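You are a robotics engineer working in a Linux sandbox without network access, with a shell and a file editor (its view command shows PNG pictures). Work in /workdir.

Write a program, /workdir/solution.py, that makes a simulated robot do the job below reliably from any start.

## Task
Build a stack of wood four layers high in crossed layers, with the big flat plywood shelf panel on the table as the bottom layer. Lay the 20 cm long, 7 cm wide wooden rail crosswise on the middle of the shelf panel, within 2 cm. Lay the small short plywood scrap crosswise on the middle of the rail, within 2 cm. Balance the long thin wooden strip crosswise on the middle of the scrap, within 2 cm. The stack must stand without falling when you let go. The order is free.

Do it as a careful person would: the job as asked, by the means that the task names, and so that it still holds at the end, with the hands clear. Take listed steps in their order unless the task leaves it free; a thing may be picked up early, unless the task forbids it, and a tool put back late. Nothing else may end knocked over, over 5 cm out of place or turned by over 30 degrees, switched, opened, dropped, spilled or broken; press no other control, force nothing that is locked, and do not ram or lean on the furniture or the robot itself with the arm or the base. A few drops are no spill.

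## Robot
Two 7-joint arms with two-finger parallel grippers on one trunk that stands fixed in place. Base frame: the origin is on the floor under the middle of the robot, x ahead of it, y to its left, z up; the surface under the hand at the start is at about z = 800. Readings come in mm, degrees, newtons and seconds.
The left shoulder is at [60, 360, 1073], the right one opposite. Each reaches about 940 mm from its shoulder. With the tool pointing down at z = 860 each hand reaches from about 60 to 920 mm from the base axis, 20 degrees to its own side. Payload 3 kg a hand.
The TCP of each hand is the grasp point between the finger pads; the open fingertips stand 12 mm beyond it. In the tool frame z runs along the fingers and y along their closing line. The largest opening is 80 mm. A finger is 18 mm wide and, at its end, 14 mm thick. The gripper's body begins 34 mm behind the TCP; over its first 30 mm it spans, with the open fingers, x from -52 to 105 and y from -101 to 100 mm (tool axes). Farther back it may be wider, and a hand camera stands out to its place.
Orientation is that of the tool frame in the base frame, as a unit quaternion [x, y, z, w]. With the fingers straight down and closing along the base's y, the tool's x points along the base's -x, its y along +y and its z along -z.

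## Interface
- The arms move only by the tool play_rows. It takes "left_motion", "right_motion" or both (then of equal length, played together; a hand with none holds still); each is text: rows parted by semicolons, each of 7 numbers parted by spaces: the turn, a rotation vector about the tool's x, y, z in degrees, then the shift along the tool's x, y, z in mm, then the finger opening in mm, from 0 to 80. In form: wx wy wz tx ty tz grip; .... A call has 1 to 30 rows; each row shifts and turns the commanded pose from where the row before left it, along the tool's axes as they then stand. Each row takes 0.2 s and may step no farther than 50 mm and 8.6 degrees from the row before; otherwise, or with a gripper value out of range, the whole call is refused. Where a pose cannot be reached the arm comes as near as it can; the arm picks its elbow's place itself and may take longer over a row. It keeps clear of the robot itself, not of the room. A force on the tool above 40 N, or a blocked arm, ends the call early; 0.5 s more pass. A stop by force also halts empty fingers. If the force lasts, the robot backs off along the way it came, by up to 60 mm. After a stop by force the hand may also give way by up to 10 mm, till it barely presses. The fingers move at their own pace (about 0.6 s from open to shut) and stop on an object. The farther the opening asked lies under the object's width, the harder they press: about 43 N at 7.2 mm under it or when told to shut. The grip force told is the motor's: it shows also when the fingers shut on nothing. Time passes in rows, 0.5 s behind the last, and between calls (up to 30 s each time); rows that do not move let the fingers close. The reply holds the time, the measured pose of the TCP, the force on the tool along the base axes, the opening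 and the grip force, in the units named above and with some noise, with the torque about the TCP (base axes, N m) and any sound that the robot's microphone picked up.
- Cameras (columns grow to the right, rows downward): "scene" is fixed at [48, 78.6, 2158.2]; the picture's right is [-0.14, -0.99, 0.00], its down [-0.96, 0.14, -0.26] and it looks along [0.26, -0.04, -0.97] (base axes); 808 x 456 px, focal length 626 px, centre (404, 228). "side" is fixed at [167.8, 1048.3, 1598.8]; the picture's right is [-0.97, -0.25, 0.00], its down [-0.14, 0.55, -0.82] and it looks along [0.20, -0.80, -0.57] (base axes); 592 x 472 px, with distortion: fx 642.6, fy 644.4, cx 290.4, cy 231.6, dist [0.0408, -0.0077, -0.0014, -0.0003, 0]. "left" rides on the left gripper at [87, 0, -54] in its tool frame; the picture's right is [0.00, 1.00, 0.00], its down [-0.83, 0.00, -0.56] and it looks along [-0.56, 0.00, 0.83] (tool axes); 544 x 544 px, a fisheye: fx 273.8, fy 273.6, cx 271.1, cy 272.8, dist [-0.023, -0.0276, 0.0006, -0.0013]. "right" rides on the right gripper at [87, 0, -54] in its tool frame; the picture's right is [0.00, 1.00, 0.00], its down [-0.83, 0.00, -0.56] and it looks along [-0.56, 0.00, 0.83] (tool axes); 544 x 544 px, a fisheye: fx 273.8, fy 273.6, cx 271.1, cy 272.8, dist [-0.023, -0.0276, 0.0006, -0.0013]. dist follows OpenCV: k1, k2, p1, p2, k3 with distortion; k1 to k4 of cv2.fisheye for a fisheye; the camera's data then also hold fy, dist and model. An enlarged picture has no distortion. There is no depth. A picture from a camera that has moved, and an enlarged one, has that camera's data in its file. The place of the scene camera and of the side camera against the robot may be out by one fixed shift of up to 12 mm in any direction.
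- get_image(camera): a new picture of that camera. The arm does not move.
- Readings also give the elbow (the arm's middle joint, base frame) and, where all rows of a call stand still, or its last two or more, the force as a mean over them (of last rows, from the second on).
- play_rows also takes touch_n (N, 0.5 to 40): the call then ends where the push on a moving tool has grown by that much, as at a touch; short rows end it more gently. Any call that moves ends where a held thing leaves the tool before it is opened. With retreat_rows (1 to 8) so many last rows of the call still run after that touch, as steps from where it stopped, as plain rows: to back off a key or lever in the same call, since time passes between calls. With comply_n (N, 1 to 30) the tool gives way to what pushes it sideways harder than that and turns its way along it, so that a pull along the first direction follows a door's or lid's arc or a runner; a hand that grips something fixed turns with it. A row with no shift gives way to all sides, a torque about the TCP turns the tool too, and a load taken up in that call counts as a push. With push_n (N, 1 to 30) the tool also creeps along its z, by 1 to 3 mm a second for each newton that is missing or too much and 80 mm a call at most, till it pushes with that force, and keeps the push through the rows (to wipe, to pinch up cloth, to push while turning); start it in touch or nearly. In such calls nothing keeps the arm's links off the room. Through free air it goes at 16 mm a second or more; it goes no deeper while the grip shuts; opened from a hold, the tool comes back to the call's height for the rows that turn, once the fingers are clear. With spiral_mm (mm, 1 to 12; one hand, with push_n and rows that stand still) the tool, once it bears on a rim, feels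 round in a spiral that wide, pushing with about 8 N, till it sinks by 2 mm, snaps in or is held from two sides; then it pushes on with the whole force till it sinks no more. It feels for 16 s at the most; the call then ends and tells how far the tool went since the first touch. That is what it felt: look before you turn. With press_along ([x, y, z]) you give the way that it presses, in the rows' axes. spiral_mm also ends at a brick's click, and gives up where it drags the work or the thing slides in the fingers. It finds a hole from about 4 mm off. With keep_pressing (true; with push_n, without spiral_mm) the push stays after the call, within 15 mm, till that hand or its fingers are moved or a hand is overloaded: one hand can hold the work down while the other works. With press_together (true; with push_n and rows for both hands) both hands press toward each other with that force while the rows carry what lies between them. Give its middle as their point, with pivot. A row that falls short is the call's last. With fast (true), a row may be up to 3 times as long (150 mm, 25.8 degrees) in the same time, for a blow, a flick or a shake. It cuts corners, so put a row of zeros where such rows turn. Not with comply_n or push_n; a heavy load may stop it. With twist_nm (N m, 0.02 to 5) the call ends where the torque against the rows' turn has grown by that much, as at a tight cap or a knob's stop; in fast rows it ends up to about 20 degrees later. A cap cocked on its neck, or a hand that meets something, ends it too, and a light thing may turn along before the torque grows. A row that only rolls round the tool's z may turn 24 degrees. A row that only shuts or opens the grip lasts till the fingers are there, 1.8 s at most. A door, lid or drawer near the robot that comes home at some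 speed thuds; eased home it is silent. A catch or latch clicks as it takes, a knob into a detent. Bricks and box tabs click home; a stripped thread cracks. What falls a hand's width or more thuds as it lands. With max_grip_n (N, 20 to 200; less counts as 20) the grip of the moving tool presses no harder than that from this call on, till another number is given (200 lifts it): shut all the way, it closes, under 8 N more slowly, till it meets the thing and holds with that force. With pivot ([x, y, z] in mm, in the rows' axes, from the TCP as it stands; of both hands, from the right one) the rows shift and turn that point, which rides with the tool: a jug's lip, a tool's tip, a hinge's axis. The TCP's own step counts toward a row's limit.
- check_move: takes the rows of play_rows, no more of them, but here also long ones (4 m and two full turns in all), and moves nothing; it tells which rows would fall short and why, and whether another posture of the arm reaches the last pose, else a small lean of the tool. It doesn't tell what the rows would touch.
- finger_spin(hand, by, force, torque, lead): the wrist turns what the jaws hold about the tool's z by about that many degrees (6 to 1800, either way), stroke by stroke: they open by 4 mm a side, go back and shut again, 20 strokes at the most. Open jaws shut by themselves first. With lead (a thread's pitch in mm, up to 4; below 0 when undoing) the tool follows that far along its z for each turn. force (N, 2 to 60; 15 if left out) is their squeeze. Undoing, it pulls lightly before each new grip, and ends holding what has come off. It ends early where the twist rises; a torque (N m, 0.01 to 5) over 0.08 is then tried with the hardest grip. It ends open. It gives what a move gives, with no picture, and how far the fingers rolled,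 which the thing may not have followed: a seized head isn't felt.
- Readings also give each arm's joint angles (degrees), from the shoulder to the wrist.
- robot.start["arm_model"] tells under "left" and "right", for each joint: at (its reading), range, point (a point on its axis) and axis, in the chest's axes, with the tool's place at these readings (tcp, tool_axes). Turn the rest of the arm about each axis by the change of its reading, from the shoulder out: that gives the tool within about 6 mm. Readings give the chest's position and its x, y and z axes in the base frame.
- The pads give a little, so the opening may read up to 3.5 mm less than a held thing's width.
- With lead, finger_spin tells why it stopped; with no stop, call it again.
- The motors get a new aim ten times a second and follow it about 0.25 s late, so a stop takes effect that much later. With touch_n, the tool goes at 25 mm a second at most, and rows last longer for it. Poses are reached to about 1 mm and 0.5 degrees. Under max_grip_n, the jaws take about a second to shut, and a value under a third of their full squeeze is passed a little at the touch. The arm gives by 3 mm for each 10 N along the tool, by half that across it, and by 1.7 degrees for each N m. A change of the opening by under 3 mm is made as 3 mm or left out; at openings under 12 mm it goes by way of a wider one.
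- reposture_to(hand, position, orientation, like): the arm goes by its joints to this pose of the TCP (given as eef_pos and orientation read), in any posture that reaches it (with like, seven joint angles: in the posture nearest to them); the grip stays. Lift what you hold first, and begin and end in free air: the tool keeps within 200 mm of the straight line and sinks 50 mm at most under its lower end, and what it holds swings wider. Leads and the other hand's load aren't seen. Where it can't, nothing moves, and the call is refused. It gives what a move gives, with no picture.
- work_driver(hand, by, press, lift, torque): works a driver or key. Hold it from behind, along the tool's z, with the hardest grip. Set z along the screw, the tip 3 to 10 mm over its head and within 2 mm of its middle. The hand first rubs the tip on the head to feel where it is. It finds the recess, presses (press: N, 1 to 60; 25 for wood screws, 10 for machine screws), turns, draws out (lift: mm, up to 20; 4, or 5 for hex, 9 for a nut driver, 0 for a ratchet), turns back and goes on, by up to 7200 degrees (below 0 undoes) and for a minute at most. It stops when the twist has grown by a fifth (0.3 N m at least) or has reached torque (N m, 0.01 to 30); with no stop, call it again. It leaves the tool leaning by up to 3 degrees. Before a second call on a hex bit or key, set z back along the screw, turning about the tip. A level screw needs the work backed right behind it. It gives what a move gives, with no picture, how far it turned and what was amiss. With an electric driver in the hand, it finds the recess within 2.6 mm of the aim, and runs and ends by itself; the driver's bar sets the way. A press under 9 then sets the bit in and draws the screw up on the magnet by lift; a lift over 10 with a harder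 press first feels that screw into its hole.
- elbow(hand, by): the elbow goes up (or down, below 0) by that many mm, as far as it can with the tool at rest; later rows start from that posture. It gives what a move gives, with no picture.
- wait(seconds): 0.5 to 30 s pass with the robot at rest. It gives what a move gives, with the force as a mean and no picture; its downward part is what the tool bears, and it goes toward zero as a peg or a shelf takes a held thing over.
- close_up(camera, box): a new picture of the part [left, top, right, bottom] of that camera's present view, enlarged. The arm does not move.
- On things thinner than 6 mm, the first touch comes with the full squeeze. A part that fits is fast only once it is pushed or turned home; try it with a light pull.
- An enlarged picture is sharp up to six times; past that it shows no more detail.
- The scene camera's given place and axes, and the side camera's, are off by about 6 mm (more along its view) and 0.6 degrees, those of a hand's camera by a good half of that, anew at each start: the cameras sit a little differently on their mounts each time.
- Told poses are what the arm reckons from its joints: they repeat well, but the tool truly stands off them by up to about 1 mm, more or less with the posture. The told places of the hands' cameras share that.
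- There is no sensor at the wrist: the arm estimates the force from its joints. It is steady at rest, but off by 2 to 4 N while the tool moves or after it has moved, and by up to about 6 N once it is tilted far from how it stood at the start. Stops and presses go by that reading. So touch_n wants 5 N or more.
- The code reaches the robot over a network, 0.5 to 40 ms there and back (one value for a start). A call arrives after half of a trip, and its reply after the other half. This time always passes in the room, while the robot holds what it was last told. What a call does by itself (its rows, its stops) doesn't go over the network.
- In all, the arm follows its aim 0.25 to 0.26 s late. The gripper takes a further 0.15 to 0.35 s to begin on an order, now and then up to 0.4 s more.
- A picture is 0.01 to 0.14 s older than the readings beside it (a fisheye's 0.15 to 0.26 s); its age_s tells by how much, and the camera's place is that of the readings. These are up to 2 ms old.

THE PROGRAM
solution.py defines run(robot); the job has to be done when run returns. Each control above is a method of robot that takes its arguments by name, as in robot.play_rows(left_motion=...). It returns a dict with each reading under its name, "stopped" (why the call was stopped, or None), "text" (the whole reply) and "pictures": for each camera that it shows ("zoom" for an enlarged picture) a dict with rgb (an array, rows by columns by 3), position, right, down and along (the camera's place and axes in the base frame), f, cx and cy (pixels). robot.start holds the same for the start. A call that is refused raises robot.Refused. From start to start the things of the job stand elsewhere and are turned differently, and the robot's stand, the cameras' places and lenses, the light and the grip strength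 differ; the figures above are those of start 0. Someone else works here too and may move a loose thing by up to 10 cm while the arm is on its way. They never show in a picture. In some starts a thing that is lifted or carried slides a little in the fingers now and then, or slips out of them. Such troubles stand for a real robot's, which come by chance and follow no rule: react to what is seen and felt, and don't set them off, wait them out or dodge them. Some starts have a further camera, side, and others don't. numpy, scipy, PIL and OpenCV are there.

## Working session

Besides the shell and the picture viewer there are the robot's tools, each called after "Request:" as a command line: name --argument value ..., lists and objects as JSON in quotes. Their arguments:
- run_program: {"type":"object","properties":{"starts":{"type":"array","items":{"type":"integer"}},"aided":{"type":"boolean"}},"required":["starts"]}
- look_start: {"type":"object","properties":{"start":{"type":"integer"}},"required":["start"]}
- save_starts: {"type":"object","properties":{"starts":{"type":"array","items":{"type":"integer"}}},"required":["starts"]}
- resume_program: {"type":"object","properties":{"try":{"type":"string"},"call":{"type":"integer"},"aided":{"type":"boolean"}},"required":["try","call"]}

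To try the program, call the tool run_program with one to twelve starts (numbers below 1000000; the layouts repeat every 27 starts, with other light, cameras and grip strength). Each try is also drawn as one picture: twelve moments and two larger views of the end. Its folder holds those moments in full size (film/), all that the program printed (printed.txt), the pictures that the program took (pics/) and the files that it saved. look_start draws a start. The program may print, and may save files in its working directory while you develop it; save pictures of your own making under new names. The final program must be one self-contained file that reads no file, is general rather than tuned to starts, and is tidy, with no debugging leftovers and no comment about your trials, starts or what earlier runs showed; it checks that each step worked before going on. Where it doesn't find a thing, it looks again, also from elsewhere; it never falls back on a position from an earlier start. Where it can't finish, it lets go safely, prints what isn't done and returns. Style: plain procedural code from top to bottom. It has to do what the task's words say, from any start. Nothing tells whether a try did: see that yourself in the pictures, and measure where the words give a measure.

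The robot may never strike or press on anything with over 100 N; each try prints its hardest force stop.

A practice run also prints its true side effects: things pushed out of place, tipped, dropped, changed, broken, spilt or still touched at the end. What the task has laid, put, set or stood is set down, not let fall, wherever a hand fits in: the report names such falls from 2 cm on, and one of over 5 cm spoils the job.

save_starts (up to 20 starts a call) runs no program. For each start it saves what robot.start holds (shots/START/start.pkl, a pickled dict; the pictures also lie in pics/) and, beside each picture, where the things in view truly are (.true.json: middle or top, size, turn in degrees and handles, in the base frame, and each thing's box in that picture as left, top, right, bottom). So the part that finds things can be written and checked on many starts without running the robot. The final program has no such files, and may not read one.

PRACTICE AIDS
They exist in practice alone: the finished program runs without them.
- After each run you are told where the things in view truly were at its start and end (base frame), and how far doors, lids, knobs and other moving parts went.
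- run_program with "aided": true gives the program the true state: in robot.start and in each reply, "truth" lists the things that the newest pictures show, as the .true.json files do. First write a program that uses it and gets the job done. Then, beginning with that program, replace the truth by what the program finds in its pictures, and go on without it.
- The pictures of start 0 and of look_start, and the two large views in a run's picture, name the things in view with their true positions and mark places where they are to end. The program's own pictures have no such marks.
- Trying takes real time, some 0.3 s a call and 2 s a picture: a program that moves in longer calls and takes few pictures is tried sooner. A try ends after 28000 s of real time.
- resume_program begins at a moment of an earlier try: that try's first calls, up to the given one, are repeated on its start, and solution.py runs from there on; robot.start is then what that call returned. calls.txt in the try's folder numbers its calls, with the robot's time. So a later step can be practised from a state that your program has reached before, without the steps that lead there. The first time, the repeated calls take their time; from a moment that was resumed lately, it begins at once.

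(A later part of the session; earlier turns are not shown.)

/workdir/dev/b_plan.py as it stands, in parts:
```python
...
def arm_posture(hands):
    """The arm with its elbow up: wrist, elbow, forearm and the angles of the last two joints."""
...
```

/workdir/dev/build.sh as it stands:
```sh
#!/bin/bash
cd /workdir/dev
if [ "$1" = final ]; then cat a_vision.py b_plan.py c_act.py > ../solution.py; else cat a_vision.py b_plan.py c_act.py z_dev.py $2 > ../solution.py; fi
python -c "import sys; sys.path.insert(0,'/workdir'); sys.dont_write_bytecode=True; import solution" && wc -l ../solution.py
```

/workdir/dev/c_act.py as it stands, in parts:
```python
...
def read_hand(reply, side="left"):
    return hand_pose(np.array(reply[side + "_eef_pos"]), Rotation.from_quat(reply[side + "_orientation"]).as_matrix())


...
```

View /workdir/runs/018_start144/film.png

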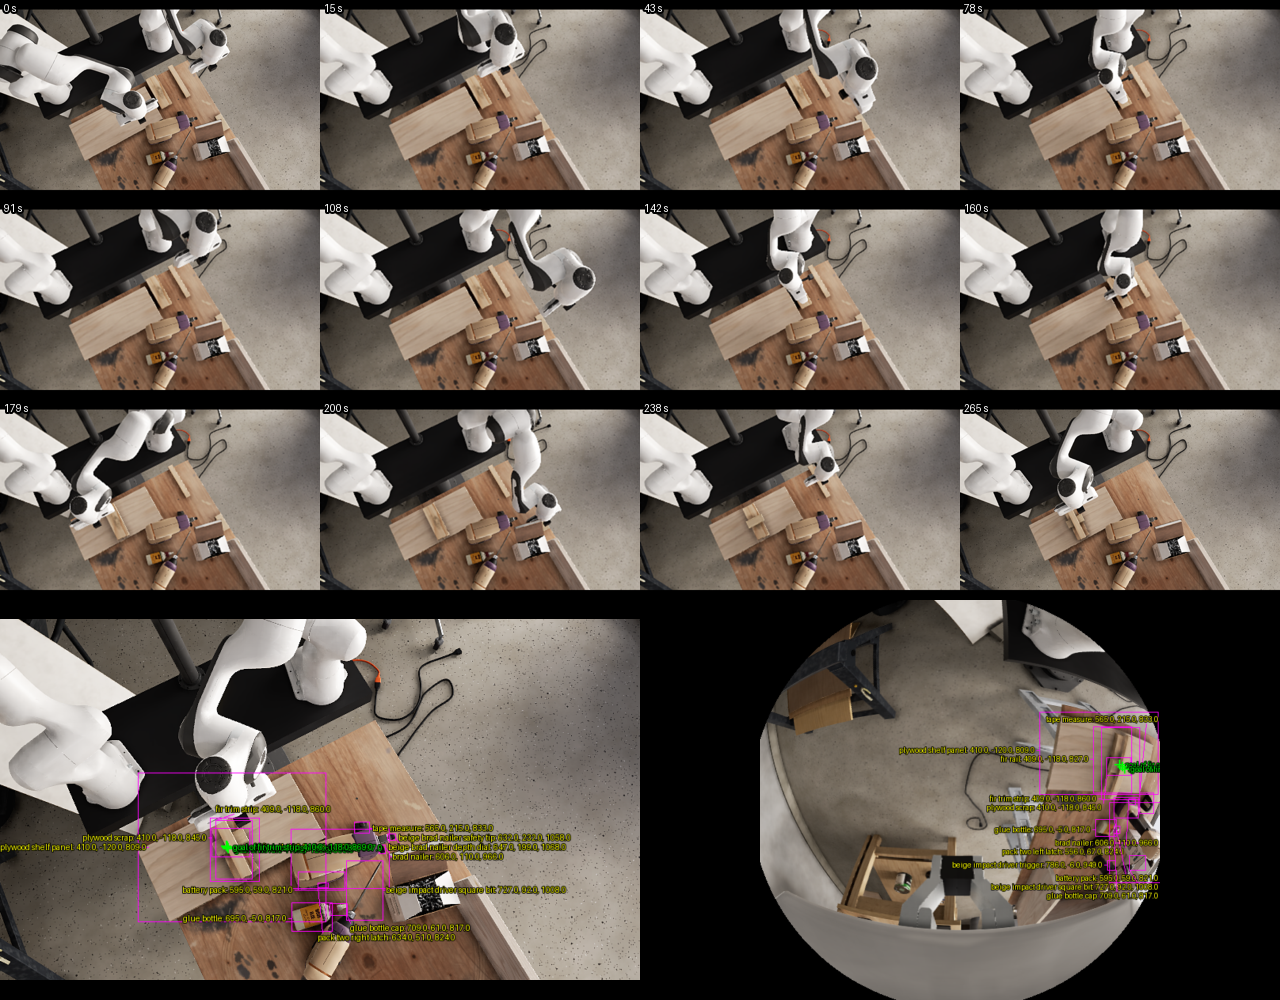

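View /workdir/runs/018_start156/film.png

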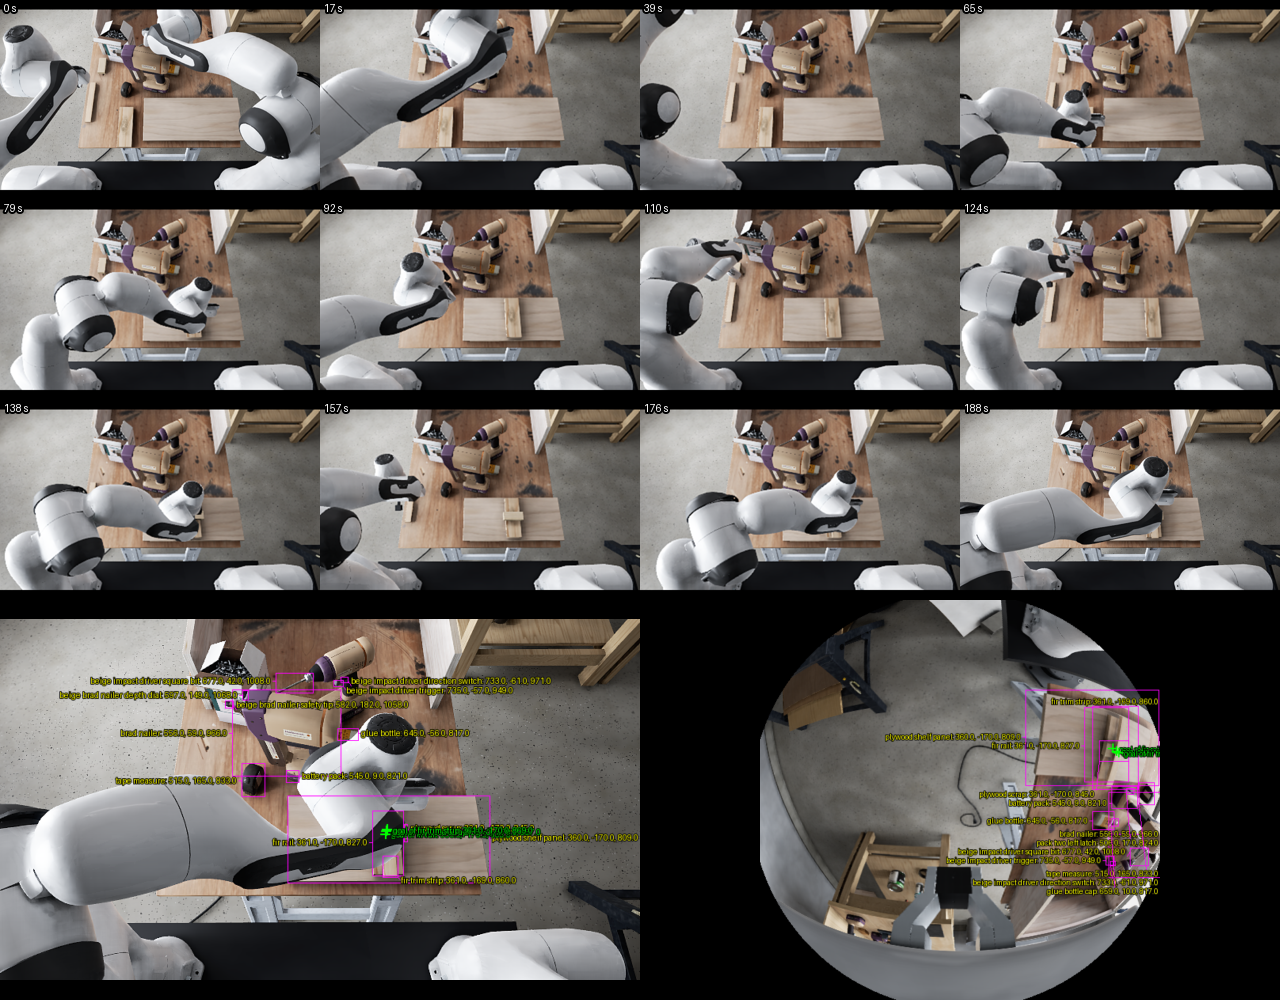

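```bash
cd /workdir/dev; cat z_dev.py lg.sh; ./build.sh
```

```text
# ================================================================ dev logging
import pickle as _pk, time as _time, warnings as _w
np.set_printoptions(precision=1, suppress=True, linewidth=200)
_TN = {'plywood shelf panel': 'panel', 'fir rail': 'rail', 'plywood scrap': 'scrap', 'fir trim strip': 'strip'}
_D = SimpleNamespace(truth={}, pics=[], n=0, lines=[], bot=None, maps=[], t0=0)
def _log(*a):
    _D.lines.append('[%d] ' % _D.n + ' '.join(str(x) for x in a))
def _err(name, pose):
    t = _D.truth.get(name)
    if not t: return ''
    d = pose[0] - t['centre']
    return 'err(%.1f %.1f %.1f %.1f)' % (*d, (heading(pose) - t['yaw'] + 90) % 180 - 90)
class _Proxy:
    def __init__(s, r): s._r = r; s.start = r.start; s.Refused = r.Refused; s.note(r.start)
    def note(s, r):
        T = r.get('truth')
        if T:
            T = T['things'] if isinstance(T, dict) else T
            for t in T:
                if t['name'] in _TN:
                    n = _TN[t['name']]; _D.truth[n] = t
    def __getattr__(s, k):
        f = getattr(s._r, k)
        def g(**kw):
            r = f(**kw); _D.n += 1; s.note(r)
            if k == 'get_image':
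                b = _D.bot
                _D.pics.append(dict(n=_D.n, pic=r['pictures']['left'], hand=b.hand.copy(), gap=b.reply['left_finger_gap'], truth=dict(_D.truth), poses=dict(b.poses), mount=b.mount.copy()))
            else:
                h = read_hand(r); dev = np.linalg.norm(arm_posture(h[None]).elbow[0] - r['left_elbow'])
                _log('   .', k, 'rows', kw.get('left_motion', '').count(';') + 1, 'touch' if 'touch_n' in kw else '', h, 'F', np.array(r['left_wrist_force']), 'gap', r['left_finger_gap'], 'elb %.0f' % dev, 'q', np.array(r['left_joint angles']).round().astype(int), ('STOP ' + str(r['stopped'])) if r['stopped'] else '', r.get('sound') or '')
                if 'sound' in r['text'] or 'heard' in r['text']: _log('   SOUND', [l for l in r['text'].split('\n') if 'sound' in l or 'heard' in l])
            return r
        return g
def _wrap(name, show):
    f = globals()[name]
    def g(*a, **k):
        if name == 'move': _D.bot = a[0]; return f(*a, **k)
        r = f(*a, **k); _log(name, show(r, *a, **k)); return r
    globals()[name] = g
_wrap('move', None)
_wrap('confirm', lambda r, b, v, n, *a: ' | '.join('%s %.2f %s %s' % (k, m, b.poses[k][0], _err(k, b.poses[k])) for k, m in r.items()))
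_wrap('candidates', lambda r, b, v, n, p, l, *a: n + ' views %d base %.0f ' % (len(v), p[0][0][2] - SIZE[n][2] / 2) + ' '.join('%.2f%s' % (m, q[0].round().astype(int) if m > 0.5 else '') for m, q in r))
def _sv(r, b):
    _D.maps.append((b.clutter[::1].astype('f2'), b.bench))
    return '%s mount %s ' % (r, b.mount.round(2).tolist()) + ' | '.join('%s %s %.0f %s%s' % (k, p[0], heading(p), _err(k, p), '' if is_flat(p) else ' TILT %.1f' % np.degrees(np.arccos(p[1][2, 2]))) + (' TRUETILT %s' % _D.truth[k]['tilt'] if _D.truth.get(k, {}).get('tilt', 0) > 1 else '') for k, p in b.poses.items()) + ''.join(' MISSING %s %s' % (k, [t[x] for x in ('centre', 'yaw', 'tilt')]) for k, t in _D.truth.items() if k not in b.poses)
_wrap('survey', _sv)
_wrap('plan_step', lambda p, *a: 'NONE' if p is None else '%s cost %.2f strain %.2f %s shift %s' % (p.name, p.cost, p.strain, p.hand, p.shift))
_wrap('take', lambda r, b, p: 'FAILED' if r is None else 'held %s' % r[0])
_wrap('laying_pose', lambda r, h, held, g: 'held %s pitch %.1f; change %s' % (held[0], np.degrees(np.arcsin(held[1][2, 0])), r - h))
def _aim(r, b, n, held, *a):
    t = _D.truth.get(n)
    return '%s' % (r is not None) + (' true held-expected %s tilt %s' % ((np.array(t['centre']) - _D.pics[-1]['hand'][:3]) @ hand_axes(_D.pics[-1]['hand']) - held[0], t.get('tilt')) if t else '')
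_wrap('aim', _aim)
_wrap('slide', lambda r, *a: r)
_wrap('carry', lambda r, *a: r)
_wrap('inspect', lambda r, *a: r)
_wrap('parking', lambda r, *a: r[1])
_pp = plan_path
def plan_path(*a):
    r = _pp(*a)
    if r is None: _log('NO PATH', a[1], a[2])
    return r
_run = run
def run(robot):
    t0 = _time.time()
    try:
        _run(_Proxy(robot))
    finally:
        open('log.txt', 'w').write('\n'.join(_D.lines) + '\n')
        _pk.dump(dict(pics=_D.pics, maps=_D.maps[:1]), open('dev.pkl', 'wb'))
        print('calls', _D.n, 'surveys', len(_D.maps), 'real %.0f' % (_time.time() - t0))
#!/bin/bash
# condensed log: run [from] [to]
awk -v a=${2:-0} -v b=${3:-9999} '{n=substr($1,2,length($1)-2)+0} n>=a && n<=b' /workdir/runs/$1/log.txt | grep -v -e '   \. [a-z_]* rows.*\]  *$' | sed -e 's/  */ /g' -e 's/\[ /[/g' -e 's/stopped in row \([0-9]*\) (left hand): the force on the tool changed.*/touch \1/' -e 's/ q \[[^]]*\]//' | cut -c1-${4:-260}
1224 ../solution.py
```

Request:
run_program --starts '[144,156]' --aided true

```text
start 144: the program ran to its end; ended at 261 s after 129 calls; force stops 0; side effects: none; picture: runs/019_start144/film.png
truly, at the start (base frame, mm): fir rail middle [366.0, 179.0, 809.0], turned -180.0 degrees; plywood shelf panel middle [410.0, -120.0, 809.0], turned 90.0 degrees; plywood scrap middle [699.0, 407.0, 809.0], turned -180.0 degrees; fir trim strip middle [365.0, 317.0, 806.0], turned -180.0 degrees; brad nailer middle [606.0, 110.0, 966.0], turned 78.0 degrees; beige brad nailer trigger middle [600.0, 82.0, 960.0], slid to -0.0 (shut 0.0, open 7.0); pack two left latch middle [556.0, 67.0, 824.0], turned to -0.0 degrees (shut 0.0, open 8.0); battery pack middle [595.0, 59.0, 821.0], turned 78.0 degrees; beige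 brad nailer depth dial middle [647.0, 199.0, 1068.0], turned to 90.0 degrees (shut 0.0, open 180.0); beige impact driver square bit middle [727.0, 92.0, 1008.0], turned to 0.0 degrees (shut 0.0, open 360.0); pack two right latch middle [634.0, 51.0, 824.0], turned to -0.0 degrees (shut 0.0, open 8.0); beige brad nailer safety tip middle [632.0, 232.0, 1058.0], slid to -0.0 (shut 0.0, open 7.0); tape measure middle [565.0, 215.0, 833.0], turned 160.0 degrees; glue bottle middle [695.0, -5.0, 817.0], turned -12.0 degrees; beige impact driver trigger middle [786.0, -6.0, 949.0], slid to -0.0 (shut 0.0, open 7.0); glue bottle cap middle [709.0, 61.0, 817.0], turned -12.0 degrees
truly, at the end (base frame, mm): fir rail middle [410.0, -119.0, 827.0], turned 180.0 degrees; plywood shelf panel middle [410.0, -120.0, 809.0], turned 90.0 degrees; plywood scrap middle [409.0, -121.0, 845.0], turned 90.0 degrees; fir trim strip middle [409.0, -120.0, 860.0], turned 179.0 degrees; beige brad nailer trigger middle [600.0, 82.0, 960.0], slid to -0.0 (shut 0.0, open 7.0); brad nailer middle [606.0, 110.0, 966.0], turned 78.0 degrees; pack two left latch middle [556.0, 67.0, 824.0], turned to -0.0 degrees (shut 0.0, open 8.0); battery pack middle [595.0, 59.0, 821.0], turned 78.0 degrees; pack two right latch middle [634.0, 51.0, 824.0], turned to -0.0 degrees (shut 0.0, open 8.0); beige brad nailer depth dial middle [647.0, 199.0, 1068.0], turned to 90.0 degrees (shut 0.0, open 180.0); beige impact driver square bit middle [727.0, 92.0, 1008.0], turned to 0.0 degrees (shut 0.0, open 360.0); glue bottle middle [695.0, -5.0, 817.0], turned -12.0 degrees; beige brad nailer safety tip middle [632.0, 232.0, 1058.0], slid to -0.0 (shut 0.0, open 7.0); tape measure middle [565.0, 215.0,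 833.0], turned 160.0 degrees; glue bottle cap middle [709.0, 61.0, 817.0], turned -12.0 degrees; beige impact driver trigger middle [786.0, -6.0, 949.0], slid to -0.0 (shut 0.0, open 7.0)
truly, parts that move: beige brad nailer trigger slides from 0 (shut) to 7 (open) mm: -0 at the start, -0 to -0 on the way, -0 at the end; pack two left latch turns from 0 (shut) to 8 (open) degrees: -0 at the start, -0 to -0 on the way, -0 at the end; beige brad nailer depth dial turns from 0 (shut) to 180 (open) degrees: 90 at the start, 90 to 90 on the way, 90 at the end; beige impact driver square bit turns from 0 (shut) to 360 (open) degrees: 0 at the start, 0 to 0 on the way, 0 at the end; pack two right latch turns from 0 (shut) to 8 (open) degrees: -0 at the start, -0 to -0 on the way, -0 at the end; beige brad nailer safety tip slides from 0 (shut) to 7 (open) mm: -0 at the start, -0 to -0 on the way, -0 at the end; beige impact driver trigger slides from 0 (shut) to 7 (open) mm: -0 at the start, -0 to -0 on the way, -0 at the end; screw carton lid turns from 0 (shut) to 175 (open) degrees: 147.1 at the start, 147.1 to 147.1 on the way, 147.1 at the end
The stack stands.
calls 129 surveys 2 real 456

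start 156: the program ran to its end; ended at 187 s after 97 calls; force stops 0; side effects: none; picture: runs/019_start156/film.png
truly, at the start (base frame, mm): fir rail middle [320.0, 160.0, 809.0], turned -180.0 degrees; plywood shelf panel middle [360.0, -170.0, 809.0], turned 90.0 degrees; plywood scrap middle [670.0, 311.0, 809.0], turned 180.0 degrees; fir trim strip middle [454.0, 349.0, 806.0], turned 180.0 degrees; brad nailer middle [556.0, 59.0, 966.0], turned 78.0 degrees; beige impact driver square bit middle [677.0, 42.0, 1008.0], turned to 0.0 degrees (shut 0.0, open 360.0); beige brad nailer trigger middle [550.0, 31.0, 960.0], slid to -0.0 (shut 0.0, open 7.0); impact driver middle [738.0, -61.0, 942.0], turned 120.0 degrees; beige impact driver trigger middle [735.0, -57.0, 949.0], slid to -0.0 (shut 0.0, open 7.0); beige brad nailer depth dial middle [597.0, 149.0, 1068.0], turned to 90.0 degrees (shut 0.0, open 180.0); beige brad nailer safety tip middle [582.0, 182.0, 1058.0], slid to -0.0 (shut 0.0, open 7.0); screw carton first flap middle [728.0, 147.0, 1030.0], turned to 55.0 degrees (shut 0.0, open 170.0); glue bottle middle [645.0, -56.0, 817.0], turned -12.0 degrees; battery pack middle [545.0, 9.0, 821.0], turned 78.0 degrees; pack two left latch middle [506.0, 17.0, 824.0], turned to -0.0 degrees (shut 0.0, open 8.0); screw carton lid middle [656.0, 217.0, 1035.0], turned to 147.1 degrees (shut 0.0, open 175.0)
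truly, at the end (base frame, mm): fir rail middle [361.0, -169.0, 827.0], turned 180.0 degrees; plywood shelf panel middle [360.0, -170.0, 809.0], turned 90.0 degrees; plywood scrap middle [360.0, -169.0, 845.0], turned 90.0 degrees; fir trim strip middle [361.0, -168.0, 860.0], turned 180.0 degrees; beige brad nailer trigger middle [550.0, 31.0, 960.0], slid to -0.0 (shut 0.0, open 7.0); brad nailer middle [556.0, 59.0, 966.0], turned 78.0 degrees; pack two left latch middle [506.0, 17.0, 824.0], turned to -0.0 degrees (shut 0.0, open 8.0); battery pack middle [545.0, 9.0, 821.0], turned 78.0 degrees; beige brad nailer depth dial middle [597.0, 149.0, 1068.0], turned to 90.0 degrees (shut 0.0, open 180.0); beige impact driver square bit middle [677.0, 42.0, 1008.0], turned to 0.0 degrees (shut 0.0, open 360.0); glue bottle middle [645.0, -56.0, 817.0], turned -12.0 degrees; beige brad nailer safety tip middle [582.0, 182.0, 1058.0], slid to -0.0 (shut 0.0, open 7.0); tape measure middle [515.0, 165.0, 833.0], turned 160.0 degrees; beige impact driver direction switch middle [733.0, -61.0, 971.0], slid to 4.0 (shut -4.0, open 4.0); glue bottle cap middle [659.0, 10.0, 817.0], turned -12.0 degrees; beige impact driver trigger middle [735.0, -57.0, 949.0], slid to -0.0 (shut 0.0, open 7.0)
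truly, parts that move: beige impact driver square bit turns from 0 (shut) to 360 (open) degrees: 0 at the start, 0 to 0 on the way, 0 at the end; beige brad nailer trigger slides from 0 (shut) to 7 (open) mm: -0 at the start, -0 to -0 on the way, -0 at the end; beige impact driver trigger slides from 0 (shut) to 7 (open) mm: -0 at the start, -0 to -0 on the way, -0 at the end; beige brad nailer depth dial turns from 0 (shut) to 180 (open) degrees: 90 at the start, 90 to 90 on the way, 90 at the end; beige brad nailer safety tip slides from 0 (shut) to 7 (open) mm: -0 at the start, -0 to -0 on the way, -0 at the end; screw carton first flap turns from 0 (shut) to 170 (open) degrees: 55 at the start, 55 to 55 on the way, 55 at the end; pack two left latch turns from 0 (shut) to 8 (open) degrees: -0 at the start, -0 to -0 on the way, -0 at the end; screw carton lid turns from 0 (shut) to 175 (open) degrees: 147.1 at the start, 147.1 to 147.1 on the way, 147.1 at the end
The stack stands.
calls 97 surveys 1 real 300
```

```bash
cd /workdir/dev; sed -e 's/  */ /g' -e 's/\[ /[/g' ../runs/019_start144/log.txt | awk '{n=substr($1,2,length($1)-2)+0} n>=27 && n<=80' | cut -c1-250 | grep -v candidates | head -70; echo; sed -e 's/  */ /g' -e 's/\[ /[/g' ../runs/019_start156/log.txt | awk '{n=substr($1,2,length($1)-2)+0} n>=44 && n<=72' | cut -c1-250; sed -n 44,74p ../runs/018_start156/calls.txt | tr '\n' ';'
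```

```text
[27] confirm panel 0.94 [409.2 -117.7 808.8] err(-0.8 2.3 -0.2 -0.1) | rail 0.94 [365.4 178.6 809.5] err(-0.6 -0.4 0.5 -0.1) | strip 0.97 [364.6 317. 806. ] err(-0.4 0.0 0.0 -0.2)
[27] survey True mount [-1.47, 3.42, -3.51, -0.23, 0.21, 0.12] panel [409.7 -118.1 808.8] 90 err(-0.3 1.9 -0.2 -0.0) | rail [365.7 178.2 809.5] -0 err(-0.3 -0.8 0.5 -0.0) | strip [364.6 317. 806. ] 0 err(-0.4 0.0 0.0 0.0) | scrap [697.5 406.2 809. ] 
[27] plan_step rail cost 0.41 strain 0.00 [365.7 175.7 832.6 -90. 12. 0. ] shift [0. 8. 0.]
[28] . play_rows rows 6 [503.3 234.7 1132. -85.5 -1.2 -0.5] F [-0.4 0.9 0. ] gap 0.0 elb 43 q [-11 -19 24 128 9 70 -77] 
[29] . play_rows rows 6 [445.8 221.6 1025.7 -82.2 6. -2.2] F [0. 0.6 -1. ] gap 0.0 elb 57 q [-8 -21 29 144 6 59 -67] 
[30] . play_rows rows 5 [418.3 209.7 958.6 -87.2 8.4 -0.1] F [-0.4 0.6 -0.1] gap 0.0 elb 55 q [-7 -18 33 153 3 46 -65] 
[31] . play_rows rows 5 [364.9 176. 877.2 -90.2 11.9 -0.3] F [0.6 1.1 0.3] gap 0.0 elb 35 q [-7 -9 42 160 -6 34 -50] 
[32] confirm rail 0.93 [365.9 179.1 809.5] err(-0.1 0.1 0.5 -0.0)
[32] plan_step rail cost 0.41 strain 0.00 [365.9 176.6 832.6 -90. 12. 0. ] shift [0. 8. 0.]
[33] . play_rows rows 3 [366.5 176.1 877.5 -90.2 12.3 -0. ] F [-1.3 0.5 -0.4] gap 0.0 elb 34 q [-7 -9 43 159 -8 34 -49] 
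[34] . play_rows rows 10 touch [365.3 176.5 840.9 -89.8 11.9 0.1] F [-1.3 1.5 0.7] gap 0.0 elb 4 q [-11 1 43 159 -22 29 -37] 
[35] . play_rows rows 12 touch [365.4 177.3 829.4 -89.8 11.9 0.1] F [0.1 0.5 1.1] gap 0.0 elb 18 q [-11 4 42 158 -28 28 -33] STOP stopped in row 10 (left hand): the force on the tool changed by as much as was asked; the commanded pose now lies on the
[36] . play_rows rows 5 [366.4 182.9 829.1 -89.9 11.9 0.4] F [-0.1 -1.6 4.3] gap 0.0 elb 16 q [-12 3 41 159 -29 27 -33] 
[37] . play_rows rows 7 [365.9 185. 875.7 -89.7 11.9 0.1] F [-0.3 1.1 -0.6] gap 0.0 elb 36 q [-7 -9 42 160 -7 33 -50] 
[38] confirm rail 0.32 [365.9 187.1 809.5] err(-49.1 -37.9 0.5 4.0)
[39] . play_rows rows 16 [353.2 122.2 985.5 0.2 -0.2 -0.3] F [-0.7 0.3 0.1] gap 0.0 elb 127 q [-5 -32 46 155 29 52 17] 
[40] . elbow rows 1 [353.3 122.5 985.4 0.1 -0.1 -0.3] F [-0.2 0.5 -1.2] gap 0.0 elb 17 q [32 -23 7 156 4 46 36] 
[42] . play_rows rows 6 [352.2 251.9 986.5 -0. -0.1 0.2] F [-1.6 -0.4 0.5] gap 0.0 elb 14 q [24 -37 -4 167 -4 50 23] 
[43] confirm rail 0.31 [365.9 187.1 809.5] err(-49.1 -37.9 0.5 4.0)
[43] inspect False
[43] slide False
[44] . play_rows rows 10 [421.2 330.3 1215.8 -0.1 0.2 0.2] F [-0.9 -0.2 -0.4] gap 0.0 elb 47 q [20 -36 -11 131 -7 85 11] 
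[46] . play_rows rows 4 [370.6 316.7 1215.6 -0.1 -0.1 0. ] F [-0.5 0.5 -0.1] gap 0.0 elb 44 q [20 -45 -8 137 -6 88 14] 
[48] . play_rows rows 4 [407.2 282.2 1216.4 -0.1 -0.1 0. ] F [-0.4 0.5 -0.4] gap 0.0 elb 26 q [21 -37 -6 132 -4 85 16] 
[50] . play_rows rows 11 [440.1 -17.5 1217.6 20.3 0.3 -0.2] F [-0.7 0.2 0.1] gap 0.0 elb 7 q [27 -5 17 103 2 82 64] 
[52] . play_rows rows 4 [391.1 -30.2 1216. 19.9 -0. 0.1] F [-0.5 0.6 -0.8] gap 0.0 elb 17 q [29 -10 19 107 3 82 67] 
[54] . play_rows rows 4 [426.6 -65.9 1215.5 19.9 -0. 0.1] F [-1.1 0.5 -1.2] gap 0.0 elb 1 q [29 0 20 97 0 83 69] 
[56] . play_rows rows 17 [667.8 385.7 1215. 10.3 -0.3 -0.3] F [-0.4 -0.1 0.7] gap 0.0 elb 3 q [4 9 -7 86 1 85 7] 
[58] . play_rows rows 4 [620.6 372.2 1215.6 9.8 0.1 0. ] F [-0.5 1.4 0.4] gap 0.0 elb 1 q [5 0 -6 97 0 83 9] 
[60] . play_rows rows 4 [656.1 336.4 1216.2 9.8 0.1 0. ] F [-0.4 0.8 0.4] gap 0.0 elb 3 q [6 7 -4 89 0 85 12] 
[62] . play_rows rows 18 [732.5 471.3 1216.5 -89.9 0.1 -0.1] F [-0.9 0.2 -0.8] gap 0.0 elb 2 q [-9 27 0 60 0 94 -99] 
[64] . play_rows rows 4 [684.8 457.2 1215.2 -89.8 -0.2 0.1] F [-0.1 0.5 -1.1] gap 0.0 elb 1 q [-9 14 0 79 0 87 -99] 
[66] . play_rows rows 4 [719.9 422.4 1216.1 -89.8 -0.2 0.1] F [-0.7 0.8 -1. ] gap 0.0 elb 2 q [-7 21 2 68 0 90 -95] 
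[67] confirm panel 0.94 [409.7 -118.6 808.8] err(-0.3 1.4 -0.2 -0.0) | rail 0.31 [365.9 187.1 809.5] err(-49.1 -37.9 0.5 4.0) | strip 0.95 [364.7 317. 806. ] err(-0.3 -0.0 0.0 0.1) | scrap 0.82 [698.4 406.4 809. ] err(-0.6 -0.6 0.0 -0.2)
[67] survey True mount [-1.47, 3.42, -3.51, -0.23, 0.21, 0.12] panel [409.5 -118.5 808.8] 90 err(-0.5 1.5 -0.2 -0.0) | strip [364.4 317. 806. ] 0 err(-0.6 -0.0 0.0 0.0) | scrap [697.8 406.6 809. ] 0 err(-1.2 -0.4 0.0 0.1) | rail [414.5 225.1 809.5] 1
[67] plan_step rail cost 0.07 strain 0.00 [414.5 225.1 816.1 -3.8 8. 0. ] shift None
[68] . play_rows rows 17 [413.4 228.7 860.9 -3.8 8. 0.1] F [0. 1.3 -0.4] gap 79.8 elb 1 q [7 -1 13 155 4 33 12] 
[69] confirm rail 1.00 [414.9 225.8 809.5] err(-0.1 0.8 0.5 0.1) | strip 0.00 [364.4 317. 806. ] err(-0.6 -0.0 0.0 0.0)
[69] plan_step rail cost 0.02 strain 0.00 [414.9 225.8 816.1 -3.9 8. 0. ] shift None
[70] . play_rows rows 3 [415.4 225.7 861.1 -3.9 8. 0.1] F [0.8 2. -0.9] gap 79.8 elb 1 q [7 0 13 155 4 33 13] 
[71] . play_rows rows 18 touch [414.6 225.7 815.9 -3.9 8. 0.1] F [-0.4 0.6 -0.2] gap 79.8 elb 12 q [7 8 12 154 1 25 15] 
[72] . play_rows rows 5 [414.6 225.7 815.8 -3.9 8. 0.1] F [0. 0.1 -1.2] gap 69.7 elb 12 q [7 8 12 154 1 25 15] 
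[73] . play_rows rows 6 [414.9 225.7 851.8 -3.9 8. 0.1] F [-0.2 1.2 -2.1] gap 69.7 elb 2 q [7 1 13 155 4 32 13] 
[73] take held [-1.2 0.1 6.2]
[74] . play_rows rows 20 [407.9 -118.6 850.1 -0.2 7.9 0.2] F [-0.7 1.3 -2.6] gap 69.7 elb 47 q [33 29 20 114 -6 43 55] 
[75] . elbow rows 1 [407.7 -118.4 850.8 -0.2 7.9 0.3] F [-0.3 0.9 -3. ] gap 69.7 elb 47 q [33 29 20 114 -5 43 55] 
[76] laying_pose held [-1.2 0.1 6.2] pitch 8.0; change [-0.3 -0.1 -0.3 -0. 0. 0.1]
[76] aim True true held-expected [-0.1 -0.7 0.5] tilt 0
[77] . play_rows rows 3 [409.1 -118. 851.4 -0.2 8.1 -0.2] F [-0.4 0.4 -2.1] gap 69.7 elb 48 q [33 29 20 114 -5 43 55] 
[78] . play_rows rows 30 touch [409.9 -118.8 833.2 -0.2 8. 0.1] F [0. -0.5 -1.1] gap 69.7 elb 49 q [34 32 20 114 -6 42 55] STOP stopped in row 15 (left hand): the force on the tool changed by as much as was asked; the commanded pose now lies on the r
[79] . play_rows rows 5 [409.9 -118.8 833.2 -0.2 8. 0.1] F [-0.3 -0.2 -0.8] gap 79.6 elb 49 q [34 32 20 114 -6 42 55] 
[80] . play_rows rows 7 [409.3 -118.4 888.2 -0.2 8. 0.1] F [0.5 0.4 -0.6] gap 79.6 elb 42 q [32 25 21 114 -4 48 54] 

[44] confirm panel 1.00 [358.6 -169.7 808.8] err(-1.4 0.3 -0.2 -0.0) | rail 0.98 [360.1 -169.1 827.1] err(-0.9 -0.1 0.1 -0.1)
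[44] inspect True
[44] carry True
[44] plan_step scrap cost 1.68 strain 1.57 [648.2 314.5 832.4 -45. -20. 0. ] shift [-29.7 29.7 0. ]
[45] . play_rows rows 5 [330.4 -25.6 992.5 -3.4 -6.9 -1.9] F [-0.4 0.2 1.1] gap 0.0 elb 20 q [35 -10 21 144 -1 40 53] 
[46] . play_rows rows 9 [417.8 168.3 975.7 -42.2 -0.6 6.7] F [-1. -1.6 0.7] gap 0.0 elb 3 q [28 -17 2 153 -9 42 -6] 
[47] . play_rows rows 10 [564.9 356.3 900.4 -24.9 -3.8 1.4] F [-0.7 0.6 -0.2] gap 0.0 elb 10 q [14 8 -13 139 4 29 -27] 
[48] . play_rows rows 6 [648.3 314.4 877.5 -45.1 -20.5 0. ] F [-0.5 0. -0.3] gap 0.0 elb 7 q [0 20 5 128 35 20 -72] 
[49] confirm scrap 1.00 [670.5 310.5 809. ] err(0.5 -0.5 0.0 0.2) | strip 1.00 [453.4 349.8 806. ] err(-0.6 0.8 0.0 -0.4)
[49] plan_step scrap cost 1.81 strain 1.71 [648.8 313.3 832.4 -44.8 -20. 0. ] shift [-29.7 29.7 0. ]
[50] . play_rows rows 3 [648.9 313.4 877.7 -45. -19.6 0. ] F [0. 0.3 0. ] gap 0.0 elb 5 q [0 20 4 127 33 21 -71] 
[51] . play_rows rows 10 touch [649. 312.7 840.2 -44.6 -20. 0. ] F [-0.7 0.7 0.4] gap 0.0 elb 9 q [0 25 6 126 39 17 -76] 
[52] . play_rows rows 12 touch [648.8 313.6 833.2 -44.6 -20. 0. ] F [0. 1.1 0.8] gap 0.0 elb 10 q [0 26 6 126 39 16 -77] STOP stopped in row 9 (left hand): the force on the tool changed by as much as was asked; the commanded pose now lies on the row'
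[53] . play_rows rows 12 [619.1 341.8 832.7 -44.8 -20.3 0.1] F [2.1 -1.2 4.2] gap 0.0 elb 13 q [-6 23 9 131 43 15 -83] 
[54] . play_rows rows 6 [618.2 342.5 875.1 -44.6 -20. 0. ] F [0.6 0.5 -2.9] gap 0.0 elb 6 q [-4 17 6 133 38 19 -78] 
[55] confirm scrap 1.00 [640.5 339.4 809. ] err(0.5 -0.6 0.0 -0.2)
[55] slide True
[55] plan_step scrap cost 0.39 strain 0.21 [616.5 339.5 815.7 -0.2 -5. 0. ] shift None
[56] . play_rows rows 6 [617.8 341.2 868.1 -22.4 -12.6 -0.3] F [0.7 0.8 -1. ] gap 52.5 elb 17 q [11 18 -8 133 22 19 -38] 
[57] . play_rows rows 6 [617. 339.7 860.7 -0.1 -5.3 0.2] F [-0.2 1.4 -0.8] gap 52.5 elb 38 q [22 20 -19 130 13 26 -7] 
[58] . elbow rows 1 [617. 339.7 860.8 -0.1 -5.3 0.2] F [-0.4 1.3 -0.7] gap 52.5 elb 38 q [22 20 -19 130 13 26 -7] 
[59] confirm scrap 1.00 [639.7 340.3 809. ] err(-0.3 0.3 0.0 0.1) | strip 1.00 [453.2 349.7 806. ] err(-0.8 0.7 0.0 -0.0)
[59] plan_step scrap cost 0.32 strain 0.17 [615.7 340.3 815.7 0.1 -5. -0. ] shift None
[60] . play_rows rows 3 [616. 339.6 860.7 -0.1 -4.8 0.2] F [-0.3 0.9 -1.8] gap 52.5 elb 38 q [22 20 -19 129 13 27 -7] 
[61] . elbow rows 1 [616. 339.6 860.6 -0.1 -4.8 0.2] F [-0.1 0.8 -1.9] gap 52.5 elb 37 q [22 20 -19 129 13 27 -7] 
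[62] . play_rows rows 18 touch [615.4 340.4 816.1 0.4 -4.8 -0.4] F [-0.2 1. -0.2] gap 52.5 elb 41 q [19 26 -15 128 18 22 -10] 
[63] . play_rows rows 5 [615.4 340.4 816.1 0.4 -4.9 -0.2] F [-0.3 0.8 -0.3] gap 39.5 elb 41 q [19 26 -15 129 18 22 -10] 
[64] . play_rows rows 6 [615.4 340.7 852.4 0.4 -4.8 -0.2] F [0.2 1. -1.7] gap 39.5 elb 37 q [21 21 -18 129 14 26 -8] 
[64] take held [-23.6 -0.2 9.2]
[65] . play_rows rows 7 [578.3 322.9 854. -28.7 -4.8 -0.4] F [0.6 1.7 -0.8] gap 39.5 elb 18 q [15 16 -11 136 12 24 -35] 
[66] . play_rows rows 7 [540.5 305.2 855.8 -58.2 -4.9 0.2] F [-0.2 1.5 -0.7] gap 39.5 elb 6 q [11 11 -4 143 12 23 -62] 
[67] . play_rows rows 7 [458. 275.6 840.8 -88.6 -4.9 -0.2] F [-0.2 2.8 -0.8] gap 39.5 elb 1 q [9 5 3 155 14 19 -89] 
[68] . play_rows rows 7 [396.1 199.8 857.4 -86.8 -4.8 0.1] F [0.2 0.8 -0.7] gap 39.5 elb 4 q [16 -3 10 162 15 18 -74] 
[69] . play_rows rows 20 [362.5 -145.3 870.8 -89.8 -4.9 0.1] F [0.4 -0.3 -1.2] gap 39.5 elb 32 q [43 23 15 122 -6 31 -27] 
[70] laying_pose held [-23.6 -0.2 9.2] pitch 4.9; change [0.1 0.3 0.4 0.3 0.1 -0.2]
[70] aim True true held-expected [0.6 0.6 -0.3] tilt 0
[71] . play_rows rows 3 [360. -144.2 871. -89.7 -4.9 -0.4] F [-0.4 0.4 0.7] gap 39.5 elb 32 q [43 23 16 123 -6 32 -28] 
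[72] . play_rows rows 30 touch [360. -145. 853.1 -89.7 -4.9 -0.4] F [-0.7 1.3 3. ] gap 39.5 elb 34 q [44 25 15 122 -7 30 -27] STOP stopped in row 14 (left hand): the force on the tool changed by as much as was asked; the commanded pose now lies on th
44 86.9 s get_image;45 89.7 s play_rows;46 91.8 s play_rows;47 93.6 s play_rows;48 95.3 s play_rows;49 96.6 s play_rows;50 97.4 s elbow;51 97.4 s get_image;52 99.4 s play_rows;53 100.2 s elbow;54 102.7 s play_rows;55 104.9 s play_rows;56 107.8 s play_rows;57 109.6 s play_rows;58 109.6 s get_image;59 111.5 s play_rows;60 112.3 s elbow;61 114.0 s play_rows;62 115.1 s elbow;63 115.1 s get_image;64 116.7 s play_rows;65 117.5 s elbow;66 121.6 s play_rows;67 123.6 s play_rows;68 125.3 s play_rows;69 127.8 s play_rows;70 128.7 s elbow;71 130.4 s play_rows;72 132.9 s play_rows;73 138.0 s play_rows;74 138.0 s get_image;
```

```bash
cd /workdir/dev; cat > probe.py <<'E'


def run(robot):
    np.set_printoptions(precision=1, suppress=True, linewidth=200)
    r = robot.start
    h = read_hand(r)
    print(r["text"][:900])
    print("hand", h, "model elbow", arm_posture(h[None]).elbow[0], "elbow", r["left_elbow"])
E
cat a_vision.py b_plan.py c_act.py probe.py > ../solution.py
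```

```text
(no output)
```

Request:
resume_program --try "018_start144" --call 37

```text
start 144: the program ran to its end; ended at 86 s after 0 calls; force stops 1, the hardest at 40 N; side effects: none; picture: runs/020_start144/film.png
truly, at the start (base frame, mm): fir rail middle [366.0, 179.0, 809.0], turned -180.0 degrees; plywood shelf panel middle [410.0, -120.0, 809.0], turned 90.0 degrees; plywood scrap middle [699.0, 407.0, 809.0], turned -180.0 degrees; fir trim strip middle [365.0, 317.0, 806.0], turned -180.0 degrees; brad nailer middle [606.0, 110.0, 966.0], turned 78.0 degrees; beige brad nailer trigger middle [600.0, 82.0, 960.0], slid to -0.0 (shut 0.0, open 7.0); pack two left latch middle [556.0, 67.0, 824.0], turned to -0.0 degrees (shut 0.0, open 8.0); battery pack middle [595.0, 59.0, 821.0], turned 78.0 degrees; beige brad nailer depth dial middle [647.0, 199.0, 1068.0], turned to 90.0 degrees (shut 0.0, open 180.0); beige impact driver square bit middle [727.0, 92.0, 1008.0], turned to 0.0 degrees (shut 0.0, open 360.0); pack two right latch middle [634.0, 51.0, 824.0], turned to -0.0 degrees (shut 0.0, open 8.0); beige brad nailer safety tip middle [632.0, 232.0, 1058.0], slid to -0.0 (shut 0.0, open 7.0); tape measure middle [565.0, 215.0, 833.0], turned 160.0 degrees; glue bottle middle [695.0, -5.0, 817.0], turned -12.0 degrees; beige impact driver trigger middle [786.0, -6.0, 949.0], slid to -0.0 (shut 0.0, open 7.0); glue bottle cap middle [709.0, 61.0, 817.0], turned -12.0 degrees
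truly, at the end (base frame, mm): fir rail middle [366.0, 179.0, 809.0], turned -180.0 degrees; plywood shelf panel middle [410.0, -120.0, 809.0], turned 90.0 degrees; plywood scrap middle [699.0, 407.0, 809.0], turned -180.0 degrees; fir trim strip middle [365.0, 317.0, 806.0], turned -180.0 degrees; tape measure middle [565.0, 215.0, 833.0], turned 160.0 degrees; pack two left latch middle [556.0, 67.0, 824.0], turned to -0.0 degrees (shut 0.0, open 8.0); battery pack middle [595.0, 59.0, 821.0], turned 78.0 degrees; beige brad nailer trigger middle [600.0, 82.0, 960.0], slid to -0.0 (shut 0.0, open 7.0); pack two right latch middle [634.0, 51.0, 824.0], turned to -0.0 degrees (shut 0.0, open 8.0); brad nailer middle [606.0, 110.0, 966.0], turned 78.0 degrees; beige brad nailer safety tip middle [632.0, 232.0, 1058.0], slid to -0.0 (shut 0.0, open 7.0); glue bottle cap middle [709.0, 61.0, 817.0], turned -12.0 degrees; beige brad nailer depth dial middle [647.0, 199.0, 1068.0], turned to 90.0 degrees (shut 0.0, open 180.0); glue bottle middle [695.0, -5.0, 817.0], turned -12.0 degrees; screw carton lid middle [706.0, 267.0, 1035.0], turned to 147.1 degrees (shut 0.0, open 175.0); beige impact driver square bit middle [727.0, 92.0, 1008.0], turned to 0.0 degrees (shut 0.0, open 360.0)
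truly, parts that move: beige brad nailer trigger slides from 0 (shut) to 7 (open) mm: -0 at the start, -0 to -0 on the way, -0 at the end; pack two left latch turns from 0 (shut) to 8 (open) degrees: -0 at the start, -0 to -0 on the way, -0 at the end; beige brad nailer depth dial turns from 0 (shut) to 180 (open) degrees: 90 at the start, 90 to 90 on the way, 90 at the end; beige impact driver square bit turns from 0 (shut) to 360 (open) degrees: 0 at the start, 0 to 0 on the way, 0 at the end; pack two right latch turns from 0 (shut) to 8 (open) degrees: -0 at the start, -0 to -0 on the way, -0 at the end; beige brad nailer safety tip slides from 0 (shut) to 7 (open) mm: -0 at the start, -0 to -0 on the way, -0 at the end; beige impact driver trigger slides from 0 (shut) to 7 (open) mm: -0 at the start, -0 to -0 on the way, -0 at the end; screw carton lid turns from 0 (shut) to 175 (open) degrees: 147.1 at the start, 147.1 to 147.1 on the way, 147.1 at the end
time: 85.8
left_eef_pos: [366.4, 177.4, 832.9]
left_orientation: [0.703, 0.703, 0.073, -0.073]
left_wrist_force: [-0.2, 1.4, -0.6]
left_moment: [-0.04, 0.0, -0.09]
left_finger_gap: 9.9
left_gripper_force: 1.9
left_joint angles: [5.8, 2.4, 25.5, 158.7, -24.6, 27.5, -36.0]
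left_elbow: [143.0, 316.0, 1386.0]
right_eef_pos: [330.5, -619.9, 1229.9]
right_orientation: [0.0, 1.0, 0.001, 0.002]
right_wrist_force: [2.8, -2.2, 0.2]
right_moment: [0.28, 0.28, 0.15]
right_finger_gap: 0.0
right_gripper_force: 31.9
right_joint angles: [14.2, -46.7, -38.2, 125.4, -26.7, 93.8, -16.2]
right_elbow: [-106.9, -455.0, 1337.0]
left joints allow a turn about the tool's z of: [170.0, -150.0]
chest position: [0.0, -0.0, 1072.9]
chest axes: [[1.0, 0.0, 0.0], [0.0, 1.0, 0.0], [0.0, 0.0, 1.0]]
stops so far: 1, the hardest at 40 N
stopped in row 3 (left hand): the force on the tool passed its limit at 40 N (the read
hand [366.4 177.4 832.9 -90.   11.9   0. ] model elbow [ 139.   309.4 1386.2] elbow [143.0, 316.0, 1386.0]
```

Request:
resume_program --try "018_start156" --call 55

```text
start 156: the program ran to its end; ended at 105 s after 0 calls; force stops 0; side effects: screw box lid is still touched; picture: runs/021_start156/film.png
truly, at the start (base frame, mm): fir rail middle [320.0, 160.0, 809.0], turned -180.0 degrees; plywood shelf panel middle [360.0, -170.0, 809.0], turned 90.0 degrees; plywood scrap middle [670.0, 311.0, 809.0], turned 180.0 degrees; fir trim strip middle [454.0, 349.0, 806.0], turned 180.0 degrees; brad nailer middle [556.0, 59.0, 966.0], turned 78.0 degrees; beige impact driver square bit middle [677.0, 42.0, 1008.0], turned to 0.0 degrees (shut 0.0, open 360.0); beige brad nailer trigger middle [550.0, 31.0, 960.0], slid to -0.0 (shut 0.0, open 7.0); impact driver middle [738.0, -61.0, 942.0], turned 120.0 degrees; beige impact driver trigger middle [735.0, -57.0, 949.0], slid to -0.0 (shut 0.0, open 7.0); beige brad nailer depth dial middle [597.0, 149.0, 1068.0], turned to 90.0 degrees (shut 0.0, open 180.0);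 beige brad nailer safety tip middle [582.0, 182.0, 1058.0], slid to -0.0 (shut 0.0, open 7.0); screw carton first flap middle [728.0, 147.0, 1030.0], turned to 55.0 degrees (shut 0.0, open 170.0); glue bottle middle [645.0, -56.0, 817.0], turned -12.0 degrees; battery pack middle [545.0, 9.0, 821.0], turned 78.0 degrees; pack two left latch middle [506.0, 17.0, 824.0], turned to -0.0 degrees (shut 0.0, open 8.0); screw carton lid middle [656.0, 217.0, 1035.0], turned to 147.1 degrees (shut 0.0, open 175.0)
truly, at the end (base frame, mm): fir rail middle [361.0, -170.0, 827.0], turned -180.0 degrees; plywood shelf panel middle [360.0, -170.0, 809.0], turned 90.0 degrees; plywood scrap middle [670.0, 311.0, 809.0], turned -180.0 degrees; fir trim strip middle [454.0, 349.0, 806.0], turned 180.0 degrees; screw carton middle [740.0, 199.0, 904.0], turned 77.0 degrees; tape measure middle [515.0, 165.0, 833.0], turned 160.0 degrees; screw carton lid middle [659.0, 217.0, 1034.0], turned to 152.5 degrees (shut 0.0, open 175.0); screw carton second flap middle [754.0, 242.0, 1024.0], turned to 36.0 degrees (shut 0.0, open 170.0); beige brad nailer safety tip middle [582.0, 182.0, 1058.0], slid to -0.0 (shut 0.0, open 7.0); screw carton first flap middle [733.0, 146.0, 1031.0], turned to 55.0 degrees (shut 0.0, open 170.0); beige brad nailer depth dial middle [597.0, 149.0, 1068.0], turned to 90.0 degrees (shut 0.0, open 180.0); glue bottle cap middle [659.0, 10.0, 817.0], turned -12.0 degrees; battery pack middle [545.0, 9.0, 821.0], turned 78.0 degrees; beige impact driver square bit middle [677.0, 42.0, 1008.0], turned to 0.0 degrees (shut 0.0, open 360.0); beige brad nailer trigger middle [550.0, 31.0, 960.0], slid to -0.0 (shut 0.0, open 7.0); brad nailer middle [556.0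, 59.0, 966.0], turned 78.0 degrees
truly, parts that move: beige impact driver square bit turns from 0 (shut) to 360 (open) degrees: 0 at the start, 0 to 0 on the way, 0 at the end; beige brad nailer trigger slides from 0 (shut) to 7 (open) mm: -0 at the start, -0 to -0 on the way, -0 at the end; beige impact driver trigger slides from 0 (shut) to 7 (open) mm: -0 at the start, -0 to -0 on the way, -0 at the end; beige brad nailer depth dial turns from 0 (shut) to 180 (open) degrees: 90 at the start, 90 to 90 on the way, 90 at the end; beige brad nailer safety tip slides from 0 (shut) to 7 (open) mm: -0 at the start, -0 to -0 on the way, -0 at the end; screw carton first flap turns from 0 (shut) to 170 (open) degrees: 55 at the start, 55 to 55 on the way, 55 at the end; pack two left latch turns from 0 (shut) to 8 (open) degrees: -0 at the start, -0 to -0 on the way, -0 at the end; screw carton lid turns from 0 (shut) to 175 (open) degrees: 147.1 at the start, 147.1 to 152.5 on the way, 152.5 at the end
time: 104.9
left_eef_pos: [647.8, 314.5, 833.0]
left_orientation: [0.377, 0.91, -0.067, 0.158]
left_wrist_force: [0.5, 0.8, 0.7]
left_moment: [0.04, -0.02, 0.14]
left_finger_gap: 0.0
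left_gripper_force: 20.2
left_joint angles: [16.0, 26.8, -10.3, 124.2, 52.1, 21.3, -85.3]
left_elbow: [271.0, 314.8, 1318.0]
right_eef_pos: [330.3, -619.5, 1229.9]
right_orientation: [0.0, 1.0, 0.001, -0.002]
right_wrist_force: [-1.8, 0.0, 0.3]
right_moment: [-0.02, -0.21, 0.14]
right_finger_gap: 0.0
right_gripper_force: 20.5
right_joint angles: [2.5, -40.9, -32.0, 126.0, -20.3, 90.6, -22.9]
right_elbow: [-91.9, -410.1, 1358.0]
left joints allow a turn about the tool's z of: [200.0, -210.0]
the left forearm leant on something, up to 7 N
chest position: [-0.1, 0.1, 1072.9]
chest axes: [[1.0, 0.0, 0.0002], [0.0, 1.0, 0.0], [-0.0002, 0.0, 1.0]]
stopped in row 9 (left hand): the force on the tool changed by as m
hand [647.8 314.5 833.  -45.  -19.8  -0.2] model elbow [ 271.7  343.5 1321.7] elbow [271.0, 314.8, 1318.0]
```

```bash
cd /workdir/dev; cat > probe.py <<'E'


def run(robot):
    np.set_printoptions(precision=1, suppress=True, linewidth=200)
    r = robot.start
    print("\n".join(l for l in r["text"].split("\n") if not l.startswith(("right", "chest"))))
    print(list(r))
E
cat a_vision.py b_plan.py c_act.py probe.py > ../solution.py; tail -5 ../runs/020_start144/printed.txt; grep -h "passed its limit" ../runs/*/log.txt | sed -e 's/  */ /g' | cut -c1-420
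```

```text
chest position: [0.0, -0.0, 1072.9]
chest axes: [[1.0, 0.0, 0.0], [0.0, 1.0, 0.0], [0.0, 0.0, 1.0]]
stops so far: 1, the hardest at 40 N
stopped in row 3 (left hand): the force on the tool passed its limit at 40 N (the read
hand [366.4 177.4 832.9 -90.   11.9   0. ] model elbow [ 139.   309.4 1386.2] elbow [143.0, 316.0, 1386.0]
[146] . play_rows rows 15 [480.8 268.9 823.8 -44.7 0.1 -0.1] F [ 0.3 -1.3 0.7] gap 3.0 elb 29 q [ 36 12 -22 150 13 20 -42] STOP stopped in row 4 (left hand): the force on the tool passed its limit at 40 N (the readings are from after the stop); the commanded pose is now the measured one 
```

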